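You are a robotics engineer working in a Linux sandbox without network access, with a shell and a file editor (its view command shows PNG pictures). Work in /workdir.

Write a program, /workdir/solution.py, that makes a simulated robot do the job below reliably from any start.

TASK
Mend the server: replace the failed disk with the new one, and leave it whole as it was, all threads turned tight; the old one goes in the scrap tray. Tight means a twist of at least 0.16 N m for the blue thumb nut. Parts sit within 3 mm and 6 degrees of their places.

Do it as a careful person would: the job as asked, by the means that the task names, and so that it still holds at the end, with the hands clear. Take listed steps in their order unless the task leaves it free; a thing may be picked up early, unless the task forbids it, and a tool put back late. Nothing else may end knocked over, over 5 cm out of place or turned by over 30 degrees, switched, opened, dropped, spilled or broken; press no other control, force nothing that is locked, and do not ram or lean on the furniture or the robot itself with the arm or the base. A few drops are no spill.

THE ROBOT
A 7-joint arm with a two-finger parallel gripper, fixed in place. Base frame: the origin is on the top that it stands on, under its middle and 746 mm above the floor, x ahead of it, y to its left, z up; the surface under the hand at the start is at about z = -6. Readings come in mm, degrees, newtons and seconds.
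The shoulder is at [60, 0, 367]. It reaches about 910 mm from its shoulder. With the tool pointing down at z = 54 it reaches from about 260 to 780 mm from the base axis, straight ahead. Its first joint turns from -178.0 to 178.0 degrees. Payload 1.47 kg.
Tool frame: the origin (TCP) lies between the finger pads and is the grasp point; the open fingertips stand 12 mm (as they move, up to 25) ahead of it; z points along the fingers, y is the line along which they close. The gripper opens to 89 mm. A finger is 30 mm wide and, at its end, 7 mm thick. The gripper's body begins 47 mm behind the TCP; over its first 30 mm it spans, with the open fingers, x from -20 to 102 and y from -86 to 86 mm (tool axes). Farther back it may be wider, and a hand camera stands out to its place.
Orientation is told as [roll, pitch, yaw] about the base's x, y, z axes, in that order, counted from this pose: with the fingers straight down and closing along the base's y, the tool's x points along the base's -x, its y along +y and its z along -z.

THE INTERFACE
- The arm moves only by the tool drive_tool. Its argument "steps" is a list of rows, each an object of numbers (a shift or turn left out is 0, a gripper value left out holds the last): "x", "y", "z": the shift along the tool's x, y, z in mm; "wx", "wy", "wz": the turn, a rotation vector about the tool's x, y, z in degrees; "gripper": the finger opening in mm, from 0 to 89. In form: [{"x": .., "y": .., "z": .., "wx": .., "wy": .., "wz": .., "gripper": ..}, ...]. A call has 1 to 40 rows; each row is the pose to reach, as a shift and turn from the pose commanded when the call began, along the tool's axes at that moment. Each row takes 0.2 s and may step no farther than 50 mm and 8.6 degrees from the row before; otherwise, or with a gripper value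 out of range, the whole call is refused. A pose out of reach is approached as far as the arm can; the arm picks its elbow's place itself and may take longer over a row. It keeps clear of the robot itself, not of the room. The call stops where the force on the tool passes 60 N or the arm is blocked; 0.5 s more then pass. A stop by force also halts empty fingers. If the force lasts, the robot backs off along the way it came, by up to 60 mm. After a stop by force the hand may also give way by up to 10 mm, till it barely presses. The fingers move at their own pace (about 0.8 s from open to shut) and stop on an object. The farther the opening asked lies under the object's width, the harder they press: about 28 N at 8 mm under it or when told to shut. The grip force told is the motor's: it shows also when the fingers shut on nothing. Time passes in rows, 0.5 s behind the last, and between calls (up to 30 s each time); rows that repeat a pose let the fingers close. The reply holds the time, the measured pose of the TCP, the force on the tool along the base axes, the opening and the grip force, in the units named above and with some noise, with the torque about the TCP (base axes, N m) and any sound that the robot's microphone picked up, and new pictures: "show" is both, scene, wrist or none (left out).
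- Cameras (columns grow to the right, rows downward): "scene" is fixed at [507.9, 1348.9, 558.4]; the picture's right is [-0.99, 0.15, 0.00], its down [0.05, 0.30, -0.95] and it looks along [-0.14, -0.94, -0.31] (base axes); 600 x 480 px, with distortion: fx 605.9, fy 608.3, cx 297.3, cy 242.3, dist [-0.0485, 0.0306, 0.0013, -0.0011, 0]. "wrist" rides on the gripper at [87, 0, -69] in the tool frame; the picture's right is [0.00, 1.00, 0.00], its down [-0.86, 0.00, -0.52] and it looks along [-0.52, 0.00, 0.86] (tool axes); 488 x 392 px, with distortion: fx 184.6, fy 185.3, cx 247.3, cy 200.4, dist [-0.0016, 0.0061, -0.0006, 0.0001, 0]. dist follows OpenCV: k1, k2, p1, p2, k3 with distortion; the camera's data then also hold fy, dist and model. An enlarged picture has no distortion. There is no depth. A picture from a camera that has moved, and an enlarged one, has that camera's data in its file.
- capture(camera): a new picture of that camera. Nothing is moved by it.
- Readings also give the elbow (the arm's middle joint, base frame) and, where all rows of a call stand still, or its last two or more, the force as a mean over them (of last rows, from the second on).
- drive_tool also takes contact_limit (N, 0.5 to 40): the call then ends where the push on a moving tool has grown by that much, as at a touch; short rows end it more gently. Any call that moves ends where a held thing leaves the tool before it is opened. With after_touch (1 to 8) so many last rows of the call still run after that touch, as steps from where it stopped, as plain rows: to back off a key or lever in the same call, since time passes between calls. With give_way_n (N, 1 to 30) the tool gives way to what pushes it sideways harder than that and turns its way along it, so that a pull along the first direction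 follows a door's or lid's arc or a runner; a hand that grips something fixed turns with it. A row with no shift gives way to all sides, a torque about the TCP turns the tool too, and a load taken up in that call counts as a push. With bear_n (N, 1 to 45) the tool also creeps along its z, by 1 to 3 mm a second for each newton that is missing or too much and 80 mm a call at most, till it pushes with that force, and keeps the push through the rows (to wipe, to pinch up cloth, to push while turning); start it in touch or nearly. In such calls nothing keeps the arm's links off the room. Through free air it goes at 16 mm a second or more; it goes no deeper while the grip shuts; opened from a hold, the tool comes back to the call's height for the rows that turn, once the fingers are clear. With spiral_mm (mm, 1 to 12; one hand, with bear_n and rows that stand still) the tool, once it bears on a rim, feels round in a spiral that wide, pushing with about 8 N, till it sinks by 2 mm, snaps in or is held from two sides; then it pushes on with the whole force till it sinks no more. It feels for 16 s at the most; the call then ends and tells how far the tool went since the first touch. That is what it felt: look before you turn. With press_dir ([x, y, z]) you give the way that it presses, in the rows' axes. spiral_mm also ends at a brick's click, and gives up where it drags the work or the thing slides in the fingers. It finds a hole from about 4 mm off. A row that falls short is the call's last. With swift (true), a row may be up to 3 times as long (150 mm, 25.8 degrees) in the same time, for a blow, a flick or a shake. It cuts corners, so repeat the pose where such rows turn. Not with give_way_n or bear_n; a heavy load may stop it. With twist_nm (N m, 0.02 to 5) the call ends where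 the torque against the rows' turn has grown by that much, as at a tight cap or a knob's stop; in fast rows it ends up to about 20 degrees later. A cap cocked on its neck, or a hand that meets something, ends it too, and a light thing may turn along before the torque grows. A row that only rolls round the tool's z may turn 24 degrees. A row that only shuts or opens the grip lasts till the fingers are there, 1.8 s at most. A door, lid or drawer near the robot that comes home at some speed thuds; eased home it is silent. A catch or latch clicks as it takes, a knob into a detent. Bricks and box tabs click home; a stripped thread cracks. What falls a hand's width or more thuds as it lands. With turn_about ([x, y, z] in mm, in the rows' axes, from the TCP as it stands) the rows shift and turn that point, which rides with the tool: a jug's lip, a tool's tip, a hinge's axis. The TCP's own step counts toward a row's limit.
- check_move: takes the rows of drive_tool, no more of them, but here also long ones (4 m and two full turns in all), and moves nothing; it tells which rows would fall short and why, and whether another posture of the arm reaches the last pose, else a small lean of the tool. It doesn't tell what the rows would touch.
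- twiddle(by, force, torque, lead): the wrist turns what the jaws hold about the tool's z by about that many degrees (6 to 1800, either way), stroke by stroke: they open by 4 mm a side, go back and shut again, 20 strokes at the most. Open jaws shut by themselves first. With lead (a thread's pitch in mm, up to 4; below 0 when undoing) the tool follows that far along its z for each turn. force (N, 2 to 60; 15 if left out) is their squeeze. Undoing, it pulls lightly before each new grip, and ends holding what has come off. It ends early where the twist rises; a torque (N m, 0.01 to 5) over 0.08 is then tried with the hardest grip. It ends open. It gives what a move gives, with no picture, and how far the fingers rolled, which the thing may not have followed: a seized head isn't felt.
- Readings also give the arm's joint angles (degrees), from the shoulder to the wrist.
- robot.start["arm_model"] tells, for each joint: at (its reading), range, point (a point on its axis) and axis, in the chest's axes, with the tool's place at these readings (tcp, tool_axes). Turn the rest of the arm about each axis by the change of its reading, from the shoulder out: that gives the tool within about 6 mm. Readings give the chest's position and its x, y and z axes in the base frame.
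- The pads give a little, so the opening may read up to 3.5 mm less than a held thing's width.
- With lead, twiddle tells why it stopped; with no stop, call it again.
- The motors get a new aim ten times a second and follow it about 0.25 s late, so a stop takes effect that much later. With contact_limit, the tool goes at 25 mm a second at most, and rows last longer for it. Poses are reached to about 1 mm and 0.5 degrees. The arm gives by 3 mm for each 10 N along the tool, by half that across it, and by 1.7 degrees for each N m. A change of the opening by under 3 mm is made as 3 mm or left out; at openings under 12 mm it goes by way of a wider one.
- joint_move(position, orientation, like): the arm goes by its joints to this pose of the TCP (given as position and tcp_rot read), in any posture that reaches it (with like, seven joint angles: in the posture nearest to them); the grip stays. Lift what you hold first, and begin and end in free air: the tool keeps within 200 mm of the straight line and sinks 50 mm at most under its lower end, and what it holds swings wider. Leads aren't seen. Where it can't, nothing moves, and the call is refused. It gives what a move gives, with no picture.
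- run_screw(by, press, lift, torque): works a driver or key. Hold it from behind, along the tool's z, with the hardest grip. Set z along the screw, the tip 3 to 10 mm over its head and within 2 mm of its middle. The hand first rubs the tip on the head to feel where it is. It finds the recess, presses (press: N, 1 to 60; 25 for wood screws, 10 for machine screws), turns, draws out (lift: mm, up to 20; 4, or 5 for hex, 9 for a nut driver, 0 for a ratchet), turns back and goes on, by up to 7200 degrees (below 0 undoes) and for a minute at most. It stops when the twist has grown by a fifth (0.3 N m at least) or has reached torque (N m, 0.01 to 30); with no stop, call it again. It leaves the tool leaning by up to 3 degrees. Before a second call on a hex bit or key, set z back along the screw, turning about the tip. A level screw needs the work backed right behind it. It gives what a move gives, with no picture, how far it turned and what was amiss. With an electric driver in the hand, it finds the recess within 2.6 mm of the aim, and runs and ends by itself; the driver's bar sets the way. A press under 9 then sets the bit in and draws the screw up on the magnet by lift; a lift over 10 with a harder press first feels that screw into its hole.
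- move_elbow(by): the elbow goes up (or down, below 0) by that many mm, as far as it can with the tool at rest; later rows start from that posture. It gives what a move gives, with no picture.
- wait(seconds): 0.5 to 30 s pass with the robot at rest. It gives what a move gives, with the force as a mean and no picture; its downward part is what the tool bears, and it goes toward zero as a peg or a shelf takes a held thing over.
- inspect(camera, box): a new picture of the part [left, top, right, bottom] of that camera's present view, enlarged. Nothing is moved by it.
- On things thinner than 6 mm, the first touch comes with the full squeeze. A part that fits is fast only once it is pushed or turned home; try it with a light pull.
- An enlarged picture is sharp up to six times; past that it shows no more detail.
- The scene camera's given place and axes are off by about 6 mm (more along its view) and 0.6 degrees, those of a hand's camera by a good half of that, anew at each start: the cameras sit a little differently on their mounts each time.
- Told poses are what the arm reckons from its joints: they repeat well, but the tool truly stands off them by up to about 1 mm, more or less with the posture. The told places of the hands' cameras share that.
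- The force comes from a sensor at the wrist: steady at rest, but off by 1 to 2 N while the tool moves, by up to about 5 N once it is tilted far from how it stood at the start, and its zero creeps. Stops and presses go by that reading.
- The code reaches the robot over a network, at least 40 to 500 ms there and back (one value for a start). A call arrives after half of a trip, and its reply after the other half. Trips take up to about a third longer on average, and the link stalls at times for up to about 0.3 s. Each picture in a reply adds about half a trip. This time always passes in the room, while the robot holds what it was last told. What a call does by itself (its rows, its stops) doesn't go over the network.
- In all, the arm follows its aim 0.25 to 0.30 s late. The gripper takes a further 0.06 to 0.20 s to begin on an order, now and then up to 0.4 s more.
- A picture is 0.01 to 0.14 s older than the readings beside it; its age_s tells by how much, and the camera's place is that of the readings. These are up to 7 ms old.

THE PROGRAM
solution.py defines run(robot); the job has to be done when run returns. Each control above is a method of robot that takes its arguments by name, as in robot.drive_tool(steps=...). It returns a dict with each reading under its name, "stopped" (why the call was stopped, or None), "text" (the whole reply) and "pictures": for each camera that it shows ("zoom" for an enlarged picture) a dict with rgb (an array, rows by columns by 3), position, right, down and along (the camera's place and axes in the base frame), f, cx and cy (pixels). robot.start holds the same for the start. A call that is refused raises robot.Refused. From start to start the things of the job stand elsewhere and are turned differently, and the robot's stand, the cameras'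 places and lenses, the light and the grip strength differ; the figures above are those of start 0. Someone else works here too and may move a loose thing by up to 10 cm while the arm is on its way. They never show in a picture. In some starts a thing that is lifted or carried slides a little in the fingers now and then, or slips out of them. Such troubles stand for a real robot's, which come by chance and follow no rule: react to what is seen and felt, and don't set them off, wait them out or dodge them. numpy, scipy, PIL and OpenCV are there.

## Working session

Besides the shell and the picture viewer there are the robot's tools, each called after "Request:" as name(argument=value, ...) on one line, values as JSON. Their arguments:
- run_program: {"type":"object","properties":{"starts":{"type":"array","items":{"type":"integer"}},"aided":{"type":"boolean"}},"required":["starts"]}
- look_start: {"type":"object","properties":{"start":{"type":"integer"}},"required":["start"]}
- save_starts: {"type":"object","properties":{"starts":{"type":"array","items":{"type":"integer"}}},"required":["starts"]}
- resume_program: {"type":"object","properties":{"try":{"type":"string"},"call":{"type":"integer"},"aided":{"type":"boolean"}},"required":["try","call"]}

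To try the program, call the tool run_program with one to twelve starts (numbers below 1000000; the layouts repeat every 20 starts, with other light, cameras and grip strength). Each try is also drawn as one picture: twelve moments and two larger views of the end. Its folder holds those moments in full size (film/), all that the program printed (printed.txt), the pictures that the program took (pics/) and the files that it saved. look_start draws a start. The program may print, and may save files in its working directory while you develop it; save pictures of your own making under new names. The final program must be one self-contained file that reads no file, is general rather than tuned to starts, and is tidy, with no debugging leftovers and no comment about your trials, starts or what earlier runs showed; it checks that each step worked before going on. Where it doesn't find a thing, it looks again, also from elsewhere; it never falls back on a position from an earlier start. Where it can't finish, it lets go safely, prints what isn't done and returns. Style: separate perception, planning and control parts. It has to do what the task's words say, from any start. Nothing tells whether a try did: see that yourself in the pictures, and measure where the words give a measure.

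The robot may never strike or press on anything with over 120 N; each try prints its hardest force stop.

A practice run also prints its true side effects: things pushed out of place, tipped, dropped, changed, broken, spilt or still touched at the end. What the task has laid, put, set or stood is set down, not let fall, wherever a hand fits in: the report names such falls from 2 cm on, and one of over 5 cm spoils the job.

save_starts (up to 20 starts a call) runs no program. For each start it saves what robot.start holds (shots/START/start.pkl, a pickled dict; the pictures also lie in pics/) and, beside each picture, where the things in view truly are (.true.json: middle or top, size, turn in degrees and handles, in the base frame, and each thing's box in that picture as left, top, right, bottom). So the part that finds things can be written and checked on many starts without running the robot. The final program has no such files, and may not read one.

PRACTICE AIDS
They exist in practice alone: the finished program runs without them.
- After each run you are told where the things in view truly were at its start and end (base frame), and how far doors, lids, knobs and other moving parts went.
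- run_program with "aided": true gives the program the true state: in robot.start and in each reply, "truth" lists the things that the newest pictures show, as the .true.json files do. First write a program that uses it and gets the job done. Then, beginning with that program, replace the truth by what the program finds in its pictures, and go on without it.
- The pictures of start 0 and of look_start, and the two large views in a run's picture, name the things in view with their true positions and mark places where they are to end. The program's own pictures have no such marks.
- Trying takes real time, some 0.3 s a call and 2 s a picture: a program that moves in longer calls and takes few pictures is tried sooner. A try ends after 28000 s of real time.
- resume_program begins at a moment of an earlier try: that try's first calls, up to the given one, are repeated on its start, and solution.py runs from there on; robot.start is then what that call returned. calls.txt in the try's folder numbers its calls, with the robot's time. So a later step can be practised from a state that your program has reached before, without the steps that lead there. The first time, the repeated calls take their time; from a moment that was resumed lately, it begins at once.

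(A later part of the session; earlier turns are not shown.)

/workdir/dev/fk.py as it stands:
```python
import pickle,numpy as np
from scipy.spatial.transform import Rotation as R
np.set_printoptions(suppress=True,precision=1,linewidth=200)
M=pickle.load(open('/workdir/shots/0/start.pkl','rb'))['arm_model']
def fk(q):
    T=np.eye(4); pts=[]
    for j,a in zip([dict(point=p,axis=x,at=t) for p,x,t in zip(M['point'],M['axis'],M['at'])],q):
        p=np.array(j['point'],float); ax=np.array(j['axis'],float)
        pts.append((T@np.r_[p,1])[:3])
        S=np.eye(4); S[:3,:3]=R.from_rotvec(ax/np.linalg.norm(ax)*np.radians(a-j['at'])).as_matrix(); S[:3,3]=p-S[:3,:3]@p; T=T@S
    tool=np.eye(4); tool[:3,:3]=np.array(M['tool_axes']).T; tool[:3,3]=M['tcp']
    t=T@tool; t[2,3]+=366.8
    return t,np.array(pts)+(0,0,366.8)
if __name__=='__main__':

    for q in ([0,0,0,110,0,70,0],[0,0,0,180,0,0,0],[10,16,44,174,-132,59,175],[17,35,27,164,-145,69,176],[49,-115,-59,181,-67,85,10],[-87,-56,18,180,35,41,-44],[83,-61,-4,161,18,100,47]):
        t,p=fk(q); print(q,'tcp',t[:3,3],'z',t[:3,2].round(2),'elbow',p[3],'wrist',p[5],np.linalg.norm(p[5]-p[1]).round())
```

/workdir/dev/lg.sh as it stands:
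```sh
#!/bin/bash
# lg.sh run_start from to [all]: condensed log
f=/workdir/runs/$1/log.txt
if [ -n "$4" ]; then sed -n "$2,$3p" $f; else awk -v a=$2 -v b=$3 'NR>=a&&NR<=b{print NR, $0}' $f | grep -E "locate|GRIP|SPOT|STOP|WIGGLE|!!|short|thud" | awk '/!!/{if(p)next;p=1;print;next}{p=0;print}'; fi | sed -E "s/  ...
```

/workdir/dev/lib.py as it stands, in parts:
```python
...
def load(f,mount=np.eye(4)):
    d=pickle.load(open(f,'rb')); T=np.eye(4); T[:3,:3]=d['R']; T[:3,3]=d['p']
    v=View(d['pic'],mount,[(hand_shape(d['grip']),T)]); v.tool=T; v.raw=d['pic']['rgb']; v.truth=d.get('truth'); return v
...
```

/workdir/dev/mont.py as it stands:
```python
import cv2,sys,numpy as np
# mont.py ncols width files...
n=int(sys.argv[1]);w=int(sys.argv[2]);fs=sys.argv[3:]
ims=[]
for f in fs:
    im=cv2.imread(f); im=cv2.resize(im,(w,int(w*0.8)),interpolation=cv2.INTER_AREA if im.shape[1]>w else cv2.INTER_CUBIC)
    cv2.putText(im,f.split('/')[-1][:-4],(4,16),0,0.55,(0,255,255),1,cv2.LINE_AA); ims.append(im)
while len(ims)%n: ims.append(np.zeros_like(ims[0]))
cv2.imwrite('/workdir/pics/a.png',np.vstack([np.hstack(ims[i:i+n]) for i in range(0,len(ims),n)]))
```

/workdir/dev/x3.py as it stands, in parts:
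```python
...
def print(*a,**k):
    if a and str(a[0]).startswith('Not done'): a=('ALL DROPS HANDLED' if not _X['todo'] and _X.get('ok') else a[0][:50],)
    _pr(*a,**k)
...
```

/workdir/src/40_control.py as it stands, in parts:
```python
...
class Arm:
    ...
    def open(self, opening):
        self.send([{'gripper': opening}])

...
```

Request:
run_program(starts=[31,32,33,34,35,36,37,38,39,40,41,42], aided=true)

```text
start 31: the program ran to its end; ended at 1372 s after 655 calls; force stops 0; side effects: none; picture: runs/028_start31/film.png
truly, at the start (base frame, mm): silver hood middle [416.0, -225.0, 123.0], turned -176.0 degrees; new disk middle [265.0, -216.0, 52.0], turned -176.0 degrees; blue thumb nut middle [474.0, -221.0, 154.0], turned -176.0 degrees; blue thumb nut middle [358.0, -230.0, 154.0], turned -176.0 degrees; server case middle [416.0, -225.0, 78.0], turned -176.0 degrees; small green work tray middle [417.0, -235.0, 9.0], turned -176.0 degrees
truly, at the end (base frame, mm): silver hood middle [418.0, -225.0, 122.0], turned -176.0 degrees; blue thumb nut middle [476.0, -222.0, 154.0], turned -106.0 degrees; blue thumb nut middle [360.0, -229.0, 154.0], turned -25.0 degrees; failed disk middle [163.0, -243.0, 6.0], turned -156.0 degrees; scrap tray top [162.0, -235.0, 2.0], turned -176.0 degrees; server case middle [418.0, -225.0, 78.0], turned -176.0 degrees; small green work tray middle [418.0, -236.0, 9.0], turned -176.0 degrees; server leaflet middle [463.0, -531.0, 125.0], turned -171.0 degrees; scrap tray middle [162.0, -235.0, 13.0], turned -176.0 degrees
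Trouble: the fingers are 43 mm apart, not 48.
The server is mended.
t 1372.0

start 32: the program ran to its end; ended at 1180 s after 573 calls; force stops 0; side effects: none; picture: runs/028_start32/film.png
truly, at the start (base frame, mm): silver hood middle [513.0, -74.0, 124.0], turned -172.0 degrees; new disk middle [361.0, -75.0, 54.0], turned -172.0 degrees; blue thumb nut middle [570.0, -65.0, 155.0], turned -50.0 degrees; blue thumb nut middle [455.0, -82.0, 156.0], turned 96.0 degrees; scrap tray top [259.0, -100.0, 4.0], turned -172.0 degrees; server leaflet middle [558.0, -355.0, 126.0], turned -167.0 degrees; scrap tray middle [259.0, -100.0, 15.0], turned -172.0 degrees; server case middle [513.0, -74.0, 80.0], turned -172.0 degrees
truly, at the end (base frame, mm): silver hood middle [512.0, -73.0, 124.0], turned -171.0 degrees; blue thumb nut middle [570.0, -65.0, 155.0], turned 68.0 degrees; blue thumb nut middle [455.0, -82.0, 155.0], turned 44.0 degrees; failed disk middle [260.0, -107.0, 7.0], turned -121.0 degrees; scrap tray top [259.0, -100.0, 4.0], turned -172.0 degrees; server case middle [512.0, -73.0, 80.0], turned -171.0 degrees; small green work tray middle [514.0, -84.0, 11.0], turned -172.0 degrees; server leaflet middle [558.0, -355.0, 126.0], turned -167.0 degrees; scrap tray middle [259.0, -100.0, 15.0], turned -172.0 degrees
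The server is mended.
t 1179.8

start 33: the program ran to its end; ended at 971 s after 569 calls; force stops 0; side effects: none; picture: runs/028_start33/film.png
truly, at the start (base frame, mm): silver hood middle [357.0, 388.0, 130.0], turned 11.0 degrees; new disk middle [508.0, 397.0, 59.0], turned 11.0 degrees; blue thumb nut middle [300.0, 377.0, 162.0], turned 94.0 degrees; blue thumb nut middle [414.0, 399.0, 162.0], turned 152.0 degrees; scrap tray top [609.0, 427.0, 9.0], turned 11.0 degrees; server case middle [357.0, 388.0, 86.0], turned 11.0 degrees; small green work tray middle [355.0, 398.0, 16.0], turned 11.0 degrees
truly, at the end (base frame, mm): silver hood middle [357.0, 387.0, 130.0], turned 11.0 degrees; blue thumb nut middle [300.0, 377.0, 161.0], turned -3.0 degrees; blue thumb nut middle [414.0, 398.0, 161.0], turned 85.0 degrees; failed disk middle [609.0, 424.0, 13.0], turned -84.0 degrees; scrap tray top [609.0, 427.0, 9.0], turned 11.0 degrees; server case middle [357.0, 387.0, 86.0], turned 11.0 degrees; small green work tray middle [355.0, 398.0, 16.0], turned 11.0 degrees; server leaflet middle [412.0, 702.0, 132.0], turned 9.0 degrees; scrap tray middle [609.0, 427.0, 20.0], turned 11.0 degrees
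The server is mended.
t 971.0

start 34: the program ran to its end; ended at 1051 s after 623 calls; force stops 0; side effects: none; picture: runs/028_start34/film.png
truly, at the start (base frame, mm): silver hood middle [304.0, 370.0, 125.0], turned 40.0 degrees; new disk middle [431.0, 452.0, 55.0], turned 40.0 degrees; blue thumb nut middle [259.0, 333.0, 157.0], turned 74.0 degrees; blue thumb nut middle [348.0, 408.0, 158.0], turned 31.0 degrees; scrap tray top [505.0, 527.0, 5.0], turned 40.0 degrees; server case middle [304.0, 370.0, 81.0], turned 40.0 degrees; small green work tray middle [297.0, 378.0, 12.0], turned 40.0 degrees; scrap tray middle [505.0, 527.0, 16.0], turned 40.0 degrees
truly, at the end (base frame, mm): silver hood middle [302.0, 371.0, 125.0], turned 40.0 degrees; blue thumb nut middle [259.0, 334.0, 156.0], turned 24.0 degrees; blue thumb nut middle [348.0, 408.0, 156.0], turned 107.0 degrees; failed disk middle [509.0, 523.0, 8.0], turned -40.0 degrees; scrap tray top [505.0, 527.0, 5.0], turned 40.0 degrees; server case middle [303.0, 371.0, 81.0], turned 40.0 degrees; small green work tray middle [297.0, 378.0, 12.0], turned 40.0 degrees; server leaflet middle [158.0, 597.0, 127.0], turned 40.0 degrees; scrap tray middle [505.0, 527.0, 16.0], turned 40.0 degrees
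Trouble: something is in the way of the hood.
Trouble: stopped in row 4: the held thing left the tool.
The server is mended.
t 1051.3

start 35: the program ran to its end; ended at 1304 s after 593 calls; force stops 0; side effects: none; picture: runs/028_start35/film.png
truly, at the start (base frame, mm): silver hood middle [520.0, -34.0, 127.0], turned -168.0 degrees; new disk middle [370.0, -47.0, 56.0], turned -168.0 degrees; blue thumb nut middle [577.0, -21.0, 158.0], turned -168.0 degrees; blue thumb nut middle [464.0, -47.0, 158.0], turned -62.0 degrees; scrap tray top [269.0, -79.0, 6.0], turned -168.0 degrees; server case middle [520.0, -34.0, 83.0], turned -168.0 degrees; scrap tray middle [269.0, -79.0, 17.0], turned -168.0 degrees; small green work tray middle [522.0, -44.0, 13.0], turned -168.0 degrees
truly, at the end (base frame, mm): silver hood middle [521.0, -34.0, 127.0], turned -168.0 degrees; blue thumb nut middle [577.0, -22.0, 158.0], turned 89.0 degrees; blue thumb nut middle [464.0, -46.0, 158.0], turned -118.0 degrees; failed disk middle [272.0, -86.0, 10.0], turned -85.0 degrees; scrap tray top [270.0, -79.0, 6.0], turned -168.0 degrees; server case middle [520.0, -34.0, 83.0], turned -168.0 degrees; small green work tray middle [523.0, -44.0, 13.0], turned -168.0 degrees; server leaflet middle [550.0, -343.0, 129.0], turned -163.0 degrees; scrap tray middle [270.0, -79.0, 17.0], turned -168.0 degrees
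The server is mended.
t 1304.2

start 36: the program ran to its end; ended at 1126 s after 610 calls; force stops 0; side effects: none; picture: runs/028_start36/film.png
truly, at the start (base frame, mm): silver hood middle [480.0, -152.0, 127.0], turned 178.0 degrees; new disk middle [331.0, -126.0, 56.0], turned 178.0 degrees; blue thumb nut middle [538.0, -155.0, 158.0], turned 178.0 degrees; blue thumb nut middle [422.0, -150.0, 158.0], turned 178.0 degrees; scrap tray top [225.0, -131.0, 6.0], turned 178.0 degrees
truly, at the end (base frame, mm): silver hood middle [480.0, -152.0, 127.0], turned 177.0 degrees; blue thumb nut middle [538.0, -156.0, 158.0], turned -107.0 degrees; blue thumb nut middle [422.0, -149.0, 158.0], turned -52.0 degrees; failed disk middle [226.0, -137.0, 10.0], turned -115.0 degrees; scrap tray top [226.0, -131.0, 6.0], turned 177.0 degrees; server case middle [480.0, -152.0, 83.0], turned 177.0 degrees; small green work tray middle [480.0, -162.0, 13.0], turned 177.0 degrees; server leaflet middle [515.0, -461.0, 129.0], turned -179.0 degrees; scrap tray middle [226.0, -131.0, 17.0], turned 177.0 degrees
Trouble: stopped in row 6: the held thing left the tool.
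The server is mended.
t 1125.9

start 37: the program ran to its end; ended at 975 s after 568 calls; force stops 0; side effects: none; picture: runs/028_start37/film.png
truly, at the start (base frame, mm): silver hood middle [420.0, -272.0, 127.0], turned 179.0 degrees; new disk middle [271.0, -250.0, 57.0], turned 179.0 degrees; blue thumb nut middle [478.0, -272.0, 159.0], turned 179.0 degrees; blue thumb nut middle [362.0, -271.0, 159.0], turned 179.0 degrees; scrap tray top [165.0, -259.0, 7.0], turned 179.0 degrees
truly, at the end (base frame, mm): silver hood middle [420.0, -271.0, 127.0], turned 179.0 degrees; blue thumb nut middle [479.0, -272.0, 159.0], turned -118.0 degrees; blue thumb nut middle [363.0, -270.0, 159.0], turned -31.0 degrees; failed disk middle [166.0, -265.0, 11.0], turned -179.0 degrees; scrap tray top [166.0, -258.0, 7.0], turned 179.0 degrees; server case middle [421.0, -271.0, 83.0], turned 179.0 degrees; small green work tray middle [420.0, -282.0, 14.0], turned 179.0 degrees; server leaflet middle [432.0, -585.0, 130.0], turned 176.0 degrees; scrap tray middle [166.0, -258.0, 18.0], turned 179.0 degrees
The server is mended.
t 975.0

start 38: the program ran to its end; ended at 1153 s after 603 calls; force stops 0; side effects: none; picture: runs/028_start38/film.png
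truly, at the start (base frame, mm): silver hood middle [230.0, -405.0, 129.0], turned 135.0 degrees; new disk middle [139.0, -284.0, 58.0], turned 135.0 degrees; blue thumb nut middle [271.0, -446.0, 161.0], turned -167.0 degrees; blue thumb nut middle [190.0, -363.0, 161.0], turned -111.0 degrees; server case middle [230.0, -405.0, 84.0], turned 135.0 degrees; small green work tray middle [223.0, -412.0, 15.0], turned 135.0 degrees
truly, at the end (base frame, mm): silver hood middle [230.0, -403.0, 128.0], turned 135.0 degrees; blue thumb nut middle [271.0, -445.0, 160.0], turned -113.0 degrees; blue thumb nut middle [189.0, -363.0, 160.0], turned -152.0 degrees; failed disk middle [54.0, -220.0, 12.0], turned 140.0 degrees; scrap tray top [59.0, -216.0, 8.0], turned 135.0 degrees; server case middle [230.0, -404.0, 84.0], turned 135.0 degrees; small green work tray middle [223.0, -412.0, 15.0], turned 135.0 degrees; server leaflet middle [21.0, -616.0, 131.0], turned 141.0 degrees; scrap tray middle [59.0, -216.0, 19.0], turned 135.0 degrees
Trouble: stopped in row 9: the held thing left the tool.
Trouble: stopped in row 8: the arm was blocked (arm near the robot's body).
The server is mended.
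t 1152.5

start 39: the program ran to its end; ended at 1095 s after 585 calls; force stops 0; side effects: none; picture: runs/028_start39/film.png
truly, at the start (base frame, mm): silver hood middle [431.0, 185.0, 127.0], turned -122.0 degrees; new disk middle [335.0, 68.0, 56.0], turned -122.0 degrees; blue thumb nut middle [461.0, 235.0, 158.0], turned -122.0 degrees; blue thumb nut middle [400.0, 136.0, 158.0], turned -122.0 degrees; scrap tray top [288.0, -26.0, 6.0], turned -122.0 degrees; server case middle [431.0, 185.0, 82.0], turned -122.0 degrees; small green work tray middle [439.0, 180.0, 13.0], turned -122.0 degrees; scrap tray middle [288.0, -26.0, 17.0], turned -122.0 degrees; server leaflet middle [748.0, 102.0, 129.0], turned -118.0 degrees
truly, at the end (base frame, mm): silver hood middle [431.0, 187.0, 126.0], turned -122.0 degrees; blue thumb nut middle [462.0, 236.0, 158.0], turned -29.0 degrees; blue thumb nut middle [400.0, 138.0, 158.0], turned 46.0 degrees; failed disk middle [295.0, -29.0, 10.0], turned -35.0 degrees; scrap tray top [288.0, -26.0, 6.0], turned -122.0 degrees; server case middle [431.0, 187.0, 82.0], turned -122.0 degrees; small green work tray middle [440.0, 180.0, 13.0], turned -122.0 degrees; scrap tray middle [288.0, -26.0, 17.0], turned -122.0 degrees; server leaflet middle [748.0, 102.0, 129.0], turned -118.0 degrees
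The server is mended.
t 1094.7

start 40: the program ran to its end; ended at 968 s after 563 calls; force stops 0; side effects: none; picture: runs/028_start40/film.png
truly, at the start (base frame, mm): silver hood middle [389.0, 300.0, 124.0], turned -126.0 degrees; new disk middle [284.0, 191.0, 54.0], turned -126.0 degrees; blue thumb nut middle [423.0, 347.0, 157.0], turned 155.0 degrees; blue thumb nut middle [354.0, 253.0, 156.0], turned -91.0 degrees; scrap tray top [230.0, 100.0, 4.0], turned -126.0 degrees; server case middle [389.0, 300.0, 80.0], turned -126.0 degrees; small green work tray middle [397.0, 294.0, 11.0], turned -126.0 degrees
truly, at the end (base frame, mm): silver hood middle [387.0, 300.0, 124.0], turned -126.0 degrees; blue thumb nut middle [422.0, 346.0, 155.0], turned 29.0 degrees; blue thumb nut middle [353.0, 252.0, 155.0], turned 13.0 degrees; failed disk middle [233.0, 95.0, 7.0], turned -120.0 degrees; scrap tray top [230.0, 100.0, 4.0], turned -126.0 degrees; server case middle [388.0, 299.0, 80.0], turned -126.0 degrees; small green work tray middle [397.0, 294.0, 11.0], turned -126.0 degrees; server leaflet middle [617.0, 139.0, 126.0], turned -128.0 degrees; scrap tray middle [230.0, 100.0, 15.0], turned -126.0 degrees
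The server is mended.
t 968.1

start 41: the program ran to its end; ended at 1034 s after 553 calls; force stops 0; side effects: none; picture: runs/028_start41/film.png
truly, at the start (base frame, mm): silver hood middle [400.0, -339.0, 122.0], turned -77.0 degrees; new disk middle [415.0, -489.0, 52.0], turned -77.0 degrees; blue thumb nut middle [386.0, -282.0, 153.0], turned -77.0 degrees; blue thumb nut middle [413.0, -395.0, 154.0], turned -77.0 degrees; scrap tray top [449.0, -589.0, 2.0], turned -77.0 degrees; server case middle [400.0, -339.0, 78.0], turned -77.0 degrees; small green work tray middle [409.0, -337.0, 9.0], turned -77.0 degrees; server leaflet middle [668.0, -217.0, 124.0], turned -81.0 degrees
truly, at the end (base frame, mm): silver hood middle [400.0, -339.0, 122.0], turned -77.0 degrees; blue thumb nut middle [386.0, -282.0, 153.0], turned 37.0 degrees; blue thumb nut middle [412.0, -395.0, 153.0], turned -27.0 degrees; failed disk middle [442.0, -593.0, 5.0], turned -162.0 degrees; scrap tray top [449.0, -589.0, 2.0], turned -77.0 degrees; server case middle [399.0, -339.0, 78.0], turned -77.0 degrees; small green work tray middle [409.0, -336.0, 9.0], turned -77.0 degrees; server leaflet middle [668.0, -217.0, 124.0], turned -81.0 degrees; scrap tray middle [449.0, -589.0, 13.0], turned -77.0 degrees
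The server is mended.
t 1033.8

start 42: the program ran to its end; ended at 1058 s after 563 calls; force stops 0; side effects: none; picture: runs/028_start42/film.png
truly, at the start (base frame, mm): silver hood middle [501.0, -157.0, 130.0], turned -179.0 degrees; new disk middle [351.0, -139.0, 59.0], turned -179.0 degrees; blue thumb nut middle [559.0, -157.0, 162.0], turned 2.0 degrees; blue thumb nut middle [443.0, -158.0, 162.0], turned -99.0 degrees; scrap tray top [246.0, -150.0, 9.0], turned -179.0 degrees
truly, at the end (base frame, mm): silver hood middle [500.0, -157.0, 129.0], turned -179.0 degrees; blue thumb nut middle [559.0, -157.0, 161.0], turned 79.0 degrees; blue thumb nut middle [443.0, -157.0, 161.0], turned 18.0 degrees; failed disk middle [246.0, -160.0, 13.0], turned -99.0 degrees; scrap tray top [246.0, -150.0, 9.0], turned -179.0 degrees; server case middle [501.0, -157.0, 85.0], turned -180.0 degrees; small green work tray middle [501.0, -167.0, 16.0], turned -179.0 degrees; server leaflet middle [565.0, -434.0, 132.0], turned -176.0 degrees; scrap tray middle [246.0, -150.0, 20.0], turned -179.0 degrees
The server is mended.
t 1058.0
```

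```bash
cd /workdir && cp -r src /tmp/src_028; for p in "31 fingers.are 7 6" "34 in.the.way 5 22" "38 was.blocked 4 3"; do set -- $p; echo == $1; n=$(grep -n "$2" runs/028_start$1/log.txt | head -1 | cut -d: -f1); dev/lg.sh 028_start$1 $((n-$3)) $((n+$4)) all | grep -v "^ [0-9]* >" ; done; python3 dev/mont.py 6 300 $(for s in $(seq 31 42); do n=$(grep "among.*failed disk" runs/028_start$s/log.txt | tail -1 | grep -o "v[0-9][0-9][0-9]"); echo runs/028_start$s/$n.png; done)
```

```text
== 31
 706 send 9 {z: 25.1} {cl: 5} -> [-0 192 18 -0 179] F [0, -0, -0] g 60 j -8 28 0 151 -10 2 -2 
 707 send 1 {gripper: 36.0} -> [-0 192 18 -0 179] F [0, -0, 0] g 48 j -8 28 0 151 -10 2 -2 
 709 send 4 {z: -10.0} {cl: 10} -> [-0 192 28 -0 179] F [0, -0, -1] g 48 j -9 25 1 152 -10 3 -2 
 711 send 8 {z: -37.2} {cl: 10} -> [-0 192 65 -0 179] F [0, -0, -0] g 42 j -12 16 5 154 -8 10 -4 
 711 !! check_hold Trouble(the fingers are 43 mm apart, not 48)
 711 !! lift Trouble(the fingers are 43 mm apart, not 48)
 711 !! grasp Trouble(the fingers are 43 mm apart, not 48)
 711 !! pick_up Trouble(the fingers are 43 mm apart, not 48)
 711 !! put_back Trouble(the fingers are 43 mm apart, not 48)
 715 send 1 {gripper: 44.0} -> [0 192 65 -0 179] F [0, -0, -0] g 44 j -12 16 5 154 -8 10 -4 
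== 34
 256 SPOT hood [-217 6 0 0 0]
 258 send 3 {z: -16.7} -> [-0 0 279 -0 179] F [0, 0, -1] g 14 j 45 -2 11 127 0 55 16 
 261 send 10 {x: -216, y: -7, z: -0.3} -> [-216 8 279 -0 179] F [0, -0, -1] g 14 j 58 -46 15 161 11 64 23 
 265 send 29 {y: -0, z: 143.0} {cl: 8} -> [-215 8 193 -0 179] F [0, 0, -0] g 14 j 58 -34 18 170 14 44 23 STOP 20: touch 
 265 !! park Trouble(something is in the way of the hood)
 265 !! take_off Trouble(something is in the way of the hood)
 268 send 4 {z: -10.0} {cl: 10} -> [-216 8 204 -0 179] F [0, -0, -1] g 14 j 58 -37 18 169 14 47 23 
 269 send 2 {z: -10.0} {cl: 10} -> [-217 7 213 -0 179] F [-0, 0, -1] g 14 j 58 -39 18 169 14 49 23 
 269 held v027 hood sup 0.99 at [-218 6 118 -0 0] 0.0s
 269 SPOT hood [1 -191 -5 0 0]
 271 send 4 {x: -0, y: 0, z: -71.8} -> [-216 7 286 -0 179] F [0, -0, -1] g 14 j 57 -47 15 160 12 66 23 
 274 send 14 {x: 217, y: 198, z: 1, wx: 0, wy: 1.0} -> [1 -191 285 -0 179] F [0, 0, -1] g 14 j 36 -6 -4 130 0 54 -8 
 281 send 30 {x: -1, y: 0, z: 149.0} {cl: 8} -> [1 -191 136 -0 179] F [0, -0, -1] g 14 j 35 12 -3 138 2 29 -10 
 281 held v028 hood sup 0.99 at [1 -191 35 -0 0] 0.0s
 283 send 7 {z: 34.1} {cl: 5} -> [1 -191 101 -0 179] F [0, 0, -1] g 14 j 37 18 -5 138 4 23 -12 
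 285 send 11 {z: 15.0} {cl: 4} -> [3 -191 94 -0 179] F [0, -0, 0] g 14 j 37 19 -5 138 4 22 -12 STOP 9: touch 
 287 send 1 {gripper: 32.0} -> [1 -191 94 -0 179] F [0, 0, 0] g 32 j 37 19 -5 138 4 22 -12 
 288 send 5 {z: -25.0} {cl: 8} -> [1 -191 119 -0 179] F [0, -0, -0] g 32 j 37 15 -6 138 3 26 -11 
 289 send 3 {z: -35.0} -> [1 -191 155 -0 179] F [0, 0, -0] g 32 j 37 9 -6 138 2 32 -10 
== 38
 491 among v055 server sup 0.93 at [-0 -0 -0 0 0 ] 0.3s
 494 send 8 {x: -233, y: 9, z: 31.2} -> [-222 -12 214 0 179] F [-0, 0, 0] g 36 j -86 -36 -4 168 -2 48 -42 STOP 8: the arm was blocked (arm near the robots body) 
 494 !! find Trouble("stopped in row 8: the arm was blocked (arm near the robots body)")
 494 !! is_scrapped Trouble("stopped in row 8: the arm was blocked (arm near the robots body)")
 494 !! scrap Trouble("stopped in row 8: the arm was blocked (arm near the robots body)")
```

View /workdir/pics/a.png

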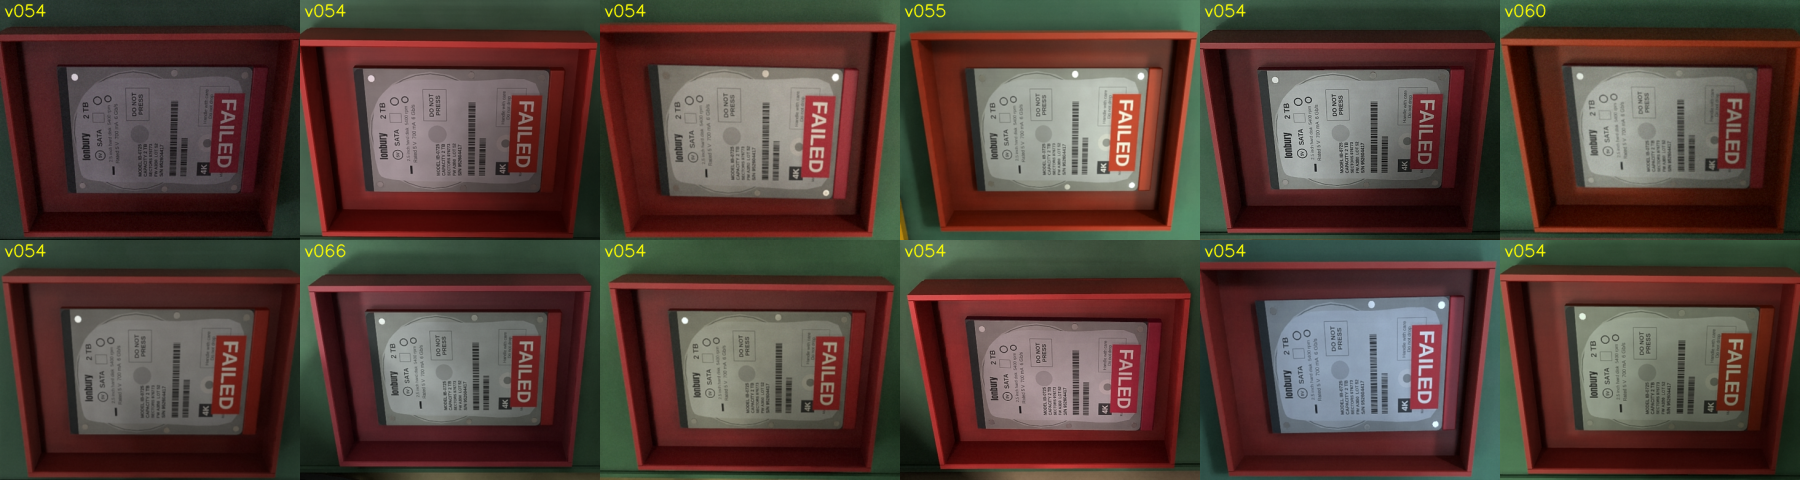

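```bash
cd /workdir && n=$(grep -n "in the way" runs/028_start34/log.txt | head -1 | cut -d: -f1); sed -n "$((n-9)),$((n+12))p" runs/028_start34/log.txt | grep -E "send|held" | cut -c1-210 | sed 's/  */ /g'; python3 - <<'E'
import re,glob,numpy as np
exec(open('dev/fk.py').read().split("if __name__")[0])
for r in ('022','028'):
  for f in sorted(glob.glob(f'runs/{r}*/log.txt')):
    Q=[list(map(int,m.split())) for m in re.findall(r' j ((?:-?\d+ ){7})',open(f).read())]
    if not Q: continue
    P=[fk(q) for q in Q]; r_=[np.hypot(t[0,3]-60,t[1,3]) for t,p in P]; k=int(np.argmin([p[3][0] for t,p in P]))
    print(f[5:16],'min r',round(min(r_)),'min elbow x',P[k][1][3].round(),Q[k],'max j4',max(q[3] for q in Q),'min j6',min(q[5] for q in Q),'j5',max(abs(q[4]) for q in Q))
E
```

```text
 252.9 send 4 {'z': -10.0} {'contact_limit': 10} -> [ 0.5 0.6 184.6 -0. 179.9] F [0.3, -0.2, -1.5] Tz 0.02 g 14.1 j 46 8 10 133 -2 39 19 
 256.7 send 16 {'z': -78.3} {'contact_limit': 10} -> [ 0.2 -0.1 262.8 -0.1 179.9] F [0.3, -0.4, -1.8] Tz 0.0 g 14.1 j 46 -1 11 129 0 52 17 
 256.7 locate_held v026 hood sup 0.99 at [ -0.3 -0.2 172.1 -0. 0.2] d [ 0.37 -0.66 -0.17 0.14 -0.1 -0.05] 0.0s
 258.4 send 3 {'z': -16.7} -> [ -0.3 0.1 279.6 -0.1 179.9] F [0.2, 0.0, -1.5] Tz 0.01 g 14.1 j 45 -2 11 127 0 55 16 
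 261.0 send 10 {'x': -216.4, 'y': -7.6, 'z': -0.3} -> [-216.6 8.2 279.1 -0. 179.7] F [0.4, -0.1, -1.4] Tz 0.02 g 14.1 j 58 -46 15 161 11 64 23 
 265.5 send 29 {'y': -0.5, 'z': 143.0} {'contact_limit': 8} -> [-215.5 8.2 193.9 -0. 179.3] F [0.4, 0.2, -0.2] Tz 0.0 g 14.1 j 58 -34 18 170 14 44 23 STOP 20: touch 
 268.5 send 4 {'z': -10.0} {'contact_limit': 10} -> [-216. 8.3 204. -0. 179.7] F [0.3, -0.4, -1.2] Tz 0.01 g 14.1 j 58 -37 18 169 14 47 23 
 269.4 send 2 {'z': -10.0} {'contact_limit': 10} -> [-217. 7.7 213.6 -0. 179.6] F [-0.2, 0.0, -1.4] Tz 0.01 g 14.1 j 58 -39 18 169 14 49 23 
 269.4 locate_held v027 hood sup 0.99 at [-218. 6.3 118.3 -0.2 0.7] d [-0.7 -0.6 -4.79 -0.34 0.55 -0.11] 0.0s
 271.3 send 4 {'x': -0.5, 'y': 0.4, 'z': -71.8} -> [-216.7 7.6 286. -0. 179.7] F [0.0, -0.2, -1.5] Tz 0.02 g 14.1 j 57 -47 15 160 12 66 23 
022_start20 min r 194 min elbow x [-113. -112.  581.] [32, -54, -3, 177, -2, 57, -22] max j4 177 min j6 3 j5 63
022_start21 min r 313 min elbow x [-14.  33. 653.] [-23, -26, 1, 151, 1, 56, 53] max j4 160 min j6 10 j5 53
022_start22 min r 234 min elbow x [-83.  67. 619.] [-29, -42, -12, 170, -10, 51, -32] max j4 170 min j6 9 j5 57
022_start23 min r 221 min elbow x [-139.    4.  588.] [-10, -50, -35, 171, -31, 58, -10] max j4 172 min j6 7 j5 56
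022_start24 min r 253 min elbow x [-108.   -1.  612.] [-5, -44, -17, 160, -14, 64, 47] max j4 172 min j6 -2 j5 44
022_start25 min r 281 min elbow x [-25. -22. 651.] [8, -27, -11, 162, -7, 45, -6] max j4 165 min j6 -5 j5 42
022_start26 min r 199 min elbow x [-154.   14.  574.] [-10, -55, -26, 175, -24, 60, -15] max j4 175 min j6 4 j5 57
022_start27 min r 276 min elbow x [-62.  47. 634.] [-26, -36, -12, 156, -8, 60, 50] max j4 167 min j6 9 j5 53
022_start28 min r 271 min elbow x [-67.  27. 635.] [-13, -36, -2, 157, -2, 60, 44] max j4 168 min j6 9 j5 33
022_start29 min r 261 min elbow x [-57.  35. 638.] [-28, -33, -27, 154, 15, 38, -62] max j4 165 min j6 4 j5 34
022_start30 min r 261 min elbow x [-57.  33. 639.] [-26, -33, -24, 165, -18, 47, -41] max j4 165 min j6 10 j5 57
022_start31 min r 251 min elbow x [-85.  64. 619.] [-35, -40, -36, 167, -30, 51, -49] max j4 168 min j6 1 j5 39
028_start31 min r 250 min elbow x [-78.  67. 622.] [-37, -39, -34, 167, -27, 50, -50] max j4 167 min j6 2 j5 47
028_start32 min r 217 min elbow x [-69.  51. 630.] [-23, -38, -4, 170, -4, 48, -33] max j4 170 min j6 8 j5 45
028_start33 min r 361 min elbow x [ 24. -12. 662.] [47, -16, 20, 141, -30, 41, 77] max j4 151 min j6 7 j5 50
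028_start34 min r 248 min elbow x [-91. -34. 621.] [29, -36, 56, 156, 38, 53, 14] max j4 170 min j6 0 j5 65
028_start35 min r 220 min elbow x [-73.  40. 630.] [-18, -38, -3, 169, -2, 49, -32] max j4 169 min j6 9 j5 44
028_start36 min r 209 min elbow x [-62.  77. 627.] [-34, -39, -5, 169, -4, 49, -34] max j4 169 min j6 7 j5 33
028_start37 min r 274 min elbow x [-65.  -4. 637.] [2, -35, 0, 136, 0, 79, 0] max j4 164 min j6 6 j5 62
028_start38 min r 209 min elbow x [-143. -130.  541.] [20, -54, -87, 140, -63, 65, -32] max j4 169 min j6 8 j5 63
028_start39 min r 228 min elbow x [-83. -21. 627.] [4, -39, -12, 169, -9, 50, -58] max j4 169 min j6 4 j5 50
028_start40 min r 193 min elbow x [-87. -56. 619.] [19, -42, -6, 171, 3, 56, 49] max j4 174 min j6 4 j5 65
028_start41 min r 254 min elbow x [-94.  39. 619.] [-19, -42, -14, 160, -11, 62, 52] max j4 171 min j6 2 j5 66
028_start42 min r 234 min elbow x [-62.  76. 627.] [-34, -39, -6, 169, -5, 50, -36] max j4 169 min j6 11 j5 61
```

```bash
cd /workdir && sed -n 1,64p src/10_shapes.py; grep -n "def nut_shape" -A22 src/10_shapes.py; dev/lg.sh 027_start12 1 130 | tail -22
```

```text
# ======================================================================================
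# Shapes: what the things look like.  Each has its origin under its middle, z up.
# ======================================================================================

# How the colour (r, g, b) changes on crossing an edge inward.
ANY = (0.0, 0.0, 0.0)
LIGHTER = (0.58, 0.58, 0.58)
DARKER = (-0.58, -0.58, -0.58)


class Shape:
    """Edges, coloured spots and solids of a thing, in its own frame."""

    def __init__(self, period=180, aliases=()):
        self.period = period                 # its outline is the same after this turn (0: round)
        self.aliases = aliases               # moves after which it looks much the same
        self.edges = np.zeros((0, 12))       # point, direction, inward direction, colour change
        self.spots = []                      # (colour, points)
        self.solids = []                     # (low corner, high corner, is an upright cylinder)
        self.posts = []                      # cylinders whose outline shows: x, y, radius, z0, z1

    def add(self, points, along, inward, change):
        columns = np.broadcast_arrays(points, along, inward, change)
        self.edges = np.vstack([self.edges, np.hstack(columns)])

    def line(self, start, end, inward=(0, 0, 0), change=ANY, step=3.0):
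        start, end = np.array(start, float), np.array(end, float)
        count = max(1, int(np.linalg.norm(end - start) / step))
        shares = (np.arange(count)[:, None] + 0.5) / count
        self.add(start + shares * (end - start), unit(end - start), inward, change)

    def rectangle(self, x, y, z, length, width, change=ANY, step=3.0):
        a, b = length / 2, width / 2
        for side in (-1, 1):
            self.line((x - a, y + side * b, z), (x + a, y + side * b, z), (0, -side, 0), change, step)
            self.line((x + side * a, y - b, z), (x + side * a, y + b, z), (-side, 0, 0), change, step)

    def ring(self, x, y, z, radius, change=ANY, count=24):
        angle = np.arange(count) * 2 * np.pi / count
        out = np.c_[np.cos(angle), np.sin(angle), 0 * angle]
        self.add((x, y, z) + radius * out, np.cross((0, 0, 1), out), -out, change)

    def paint(self, colour, xs, ys, zs):
        self.spots.append((colour, np.array(list(product(xs, ys, zs)), float)))

    def box(self, x, y, length, width, z0, z1):
        low, high = (x - length / 2, y - width / 2, z0), (x + length / 2, y + width / 2, z1)
        self.solids.append((np.array(low), np.array(high), False))

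    def walls(self, length, width, thickness, height):
        for side in (-1, 1):
            self.box(0, side * (width - thickness) / 2, length, thickness, 0, height)
            self.box(side * (length - thickness) / 2, 0, thickness, width, 0, height)

    def cylinder(self, x, y, radius, z0, z1):
        low, high = (x - radius, y - radius, z0), (x + radius, y + radius, z1)
        self.solids.append((np.array(low), np.array(high), True))

    def bounds(self):
        return (np.min([solid[0] for solid in self.solids], axis=0),
                np.max([solid[1] for solid in self.solids], axis=0))

    def middle(self):
        return np.mean(self.bounds(), axis=0)
167:def nut_shape():
168-    shape = Shape(period=0)
169-    shape.cylinder(0, 0, 12.42, 3, NUT_HEIGHT)
170-    shape.cylinder(0, 0, 6, 0, 3)
171-    shape.ring(0, 0, NUT_HEIGHT, 12.42, count=50)
172-    shape.ring(0, 0, 3, 12.42, count=38)
173-    shape.ring(0, 0, NUT_HEIGHT, 2.8, count=16)
174-    shape.paint('blue', (-7, 7), (-7, 0, 7), [NUT_HEIGHT])
175-    shape.paint('blue', (-8.8, 8.8), (-8.8, 8.8), (5, 8.5, 12))
176-    return shape
177-
178-
179-def disk_shape(colour, tint=ANY):
180-    """A disk with its light face toward x.  Cap and tags have a colour; the foot is keyed."""
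181-    shape = Shape(aliases=[pose(rz=180)])
182-    shape.box(0, 0, 7, 70, 0, 107.7)
183-    for side, change in ((-1, tint), (1, DARKER)):
184-        shape.line((side * 3.5, -33, 107.7), (side * 3.5, 33, 107.7))
185-        shape.line((-2.7, side * 35, 107.7), (2.7, side * 35, 107.7), step=0.8)
186-        shape.line((side * 3.5, -33, 100), (side * 3.5, 33, 100), step=6)
187-        for way in (-1, 1):
188-            shape.line((way * 3.5, side * 35, 3), (way * 3.5, side * 35, 106), step=4)
189-            shape.line((side * 4.4, -21, 89 + 8 * way), (side * 4.4, 21, 89 + 8 * way), (0, 0, -way), change)
13 29 hood v007 hood sup 0.95 at [513 -75 86 8 0] 4.2s
19 37 locate v008 mat sup 1.00 at [0 -10 0 0 0] 0.7s
20 37 locate v008 scrap tray sup 0.77 at [-254 8 -1 -0 0] 5.2s
21 37 locate v008 new disk sup 0.86 at [-151 19 -2 -179 0] 2.4s
30 46 among v009 hood sup 1.00 at [0 0 84 -0 0 ] 0.4s
31 46 among v010 first thumb nut sup 1.00 at [-57 -0 148 0 0] 0.1s
33 52 among v011 first thumb nut sup 0.99 at [-59 -1 148 -147 0 ] 0.1s
38 56 among v012 first thumb nut sup 0.97 at [-58 -2 148 -147 0 ] 0.1s
69 133 held v013 first thumb nut sup 1.00 at [-58 -2 176 51 0] 0.0s
73 133 SPOT first thumb nut [165 -14 -0 -0 0 ]
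76 141 send 29 {z: 143.1} {cl: 8} -> [164 -13 135 0 179] F [0, 0, 0] g 12 j -7 42 2 88 -2 49 -12 STOP 17: the held thing left the tool thud
77 141 !! park Trouble(stopped in row 17: the held thing left the tool)
91 153 anywhere v014 first thumb nut sup 0.95 at [203 -16 3 33 19] 21.5s
96 181 anywhere v017 first thumb nut sup 0.80 at [201 -16 1 142 7] 12.1s
102 196 among v020 first thumb nut sup 0.72 at [203 -16 -2 142 5 ] 0.1s
104 196 GRIP first thumb nut w24 plain at [0 0 26] z [0 0 -1] x [-1 0 0] [203 -16 -2 142 5 ]
107 205 among v021 first thumb nut sup 0.88 at [202 -16 -3 142 1] 0.1s
109 206 among v022 first thumb nut sup 0.93 at [202 -15 -4 142 0] 0.1s
117 214 held v023 first thumb nut sup 0.93 at [202 -15 39 142 0] 0.0s
119 214 SPOT first thumb nut [165 -14 -0 180 0 ]
124 225 held v024 first thumb nut sup 0.96 at [166 -14 44 179 0] 0.0s
126 230 send 11 {z: 15.0} {cl: 4} -> [166 -14 22 -0 179] F [-0, 0, 0] g 24 j -6 56 0 85 0 39 -14 STOP 9: touch 
```

```bash
cd /workdir && python3 dev/mont.py 4 400 runs/027_start12/v0{17,18,20,21,22,23,13,12}.png; python3 dev/hunts.py 027_start12 | head -3; python3 - <<'E'
import pickle
f=open('/workdir/runs/027_start12/fits.pkl','rb')
while True:
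    try: r=pickle.load(f)
    except EOFError: break
    if r['meta']['n'] in(20,22): print([t for t in r['truth'] if 'nut' in t['name']])
E
```

```text
27.12.14 first  r 220 0.95 ? None
27.12.17 first  r 20 0.80 ? None
27.12.51 clamp  r 220 0.91 ok ([-146, -112, 5], 0)
[{'name': 'blue thumb nut', 'centre': [570.0, -66.0, 155.0], 'size': [25.0, 25.0, 14.0], 'yaw': -50.0, 'tilt': 0, 'foot_top_z': [148.0, 162.0]}, {'name': 'blue thumb nut', 'centre': [716.0, -61.0, 7.0], 'size': [25.0, 25.0, 14.0], 'yaw': 117.0, 'tilt': 180, 'foot_top_z': [0.0, 14.0]}]
[{'name': 'blue thumb nut', 'centre': [570.0, -66.0, 155.0], 'size': [25.0, 25.0, 14.0], 'yaw': -50.0, 'tilt': 0, 'foot_top_z': [148.0, 162.0]}, {'name': 'blue thumb nut', 'centre': [716.0, -61.0, 7.0], 'size': [25.0, 25.0, 14.0], 'yaw': 117.0, 'tilt': 180, 'foot_top_z': [0.0, 14.0]}]
```

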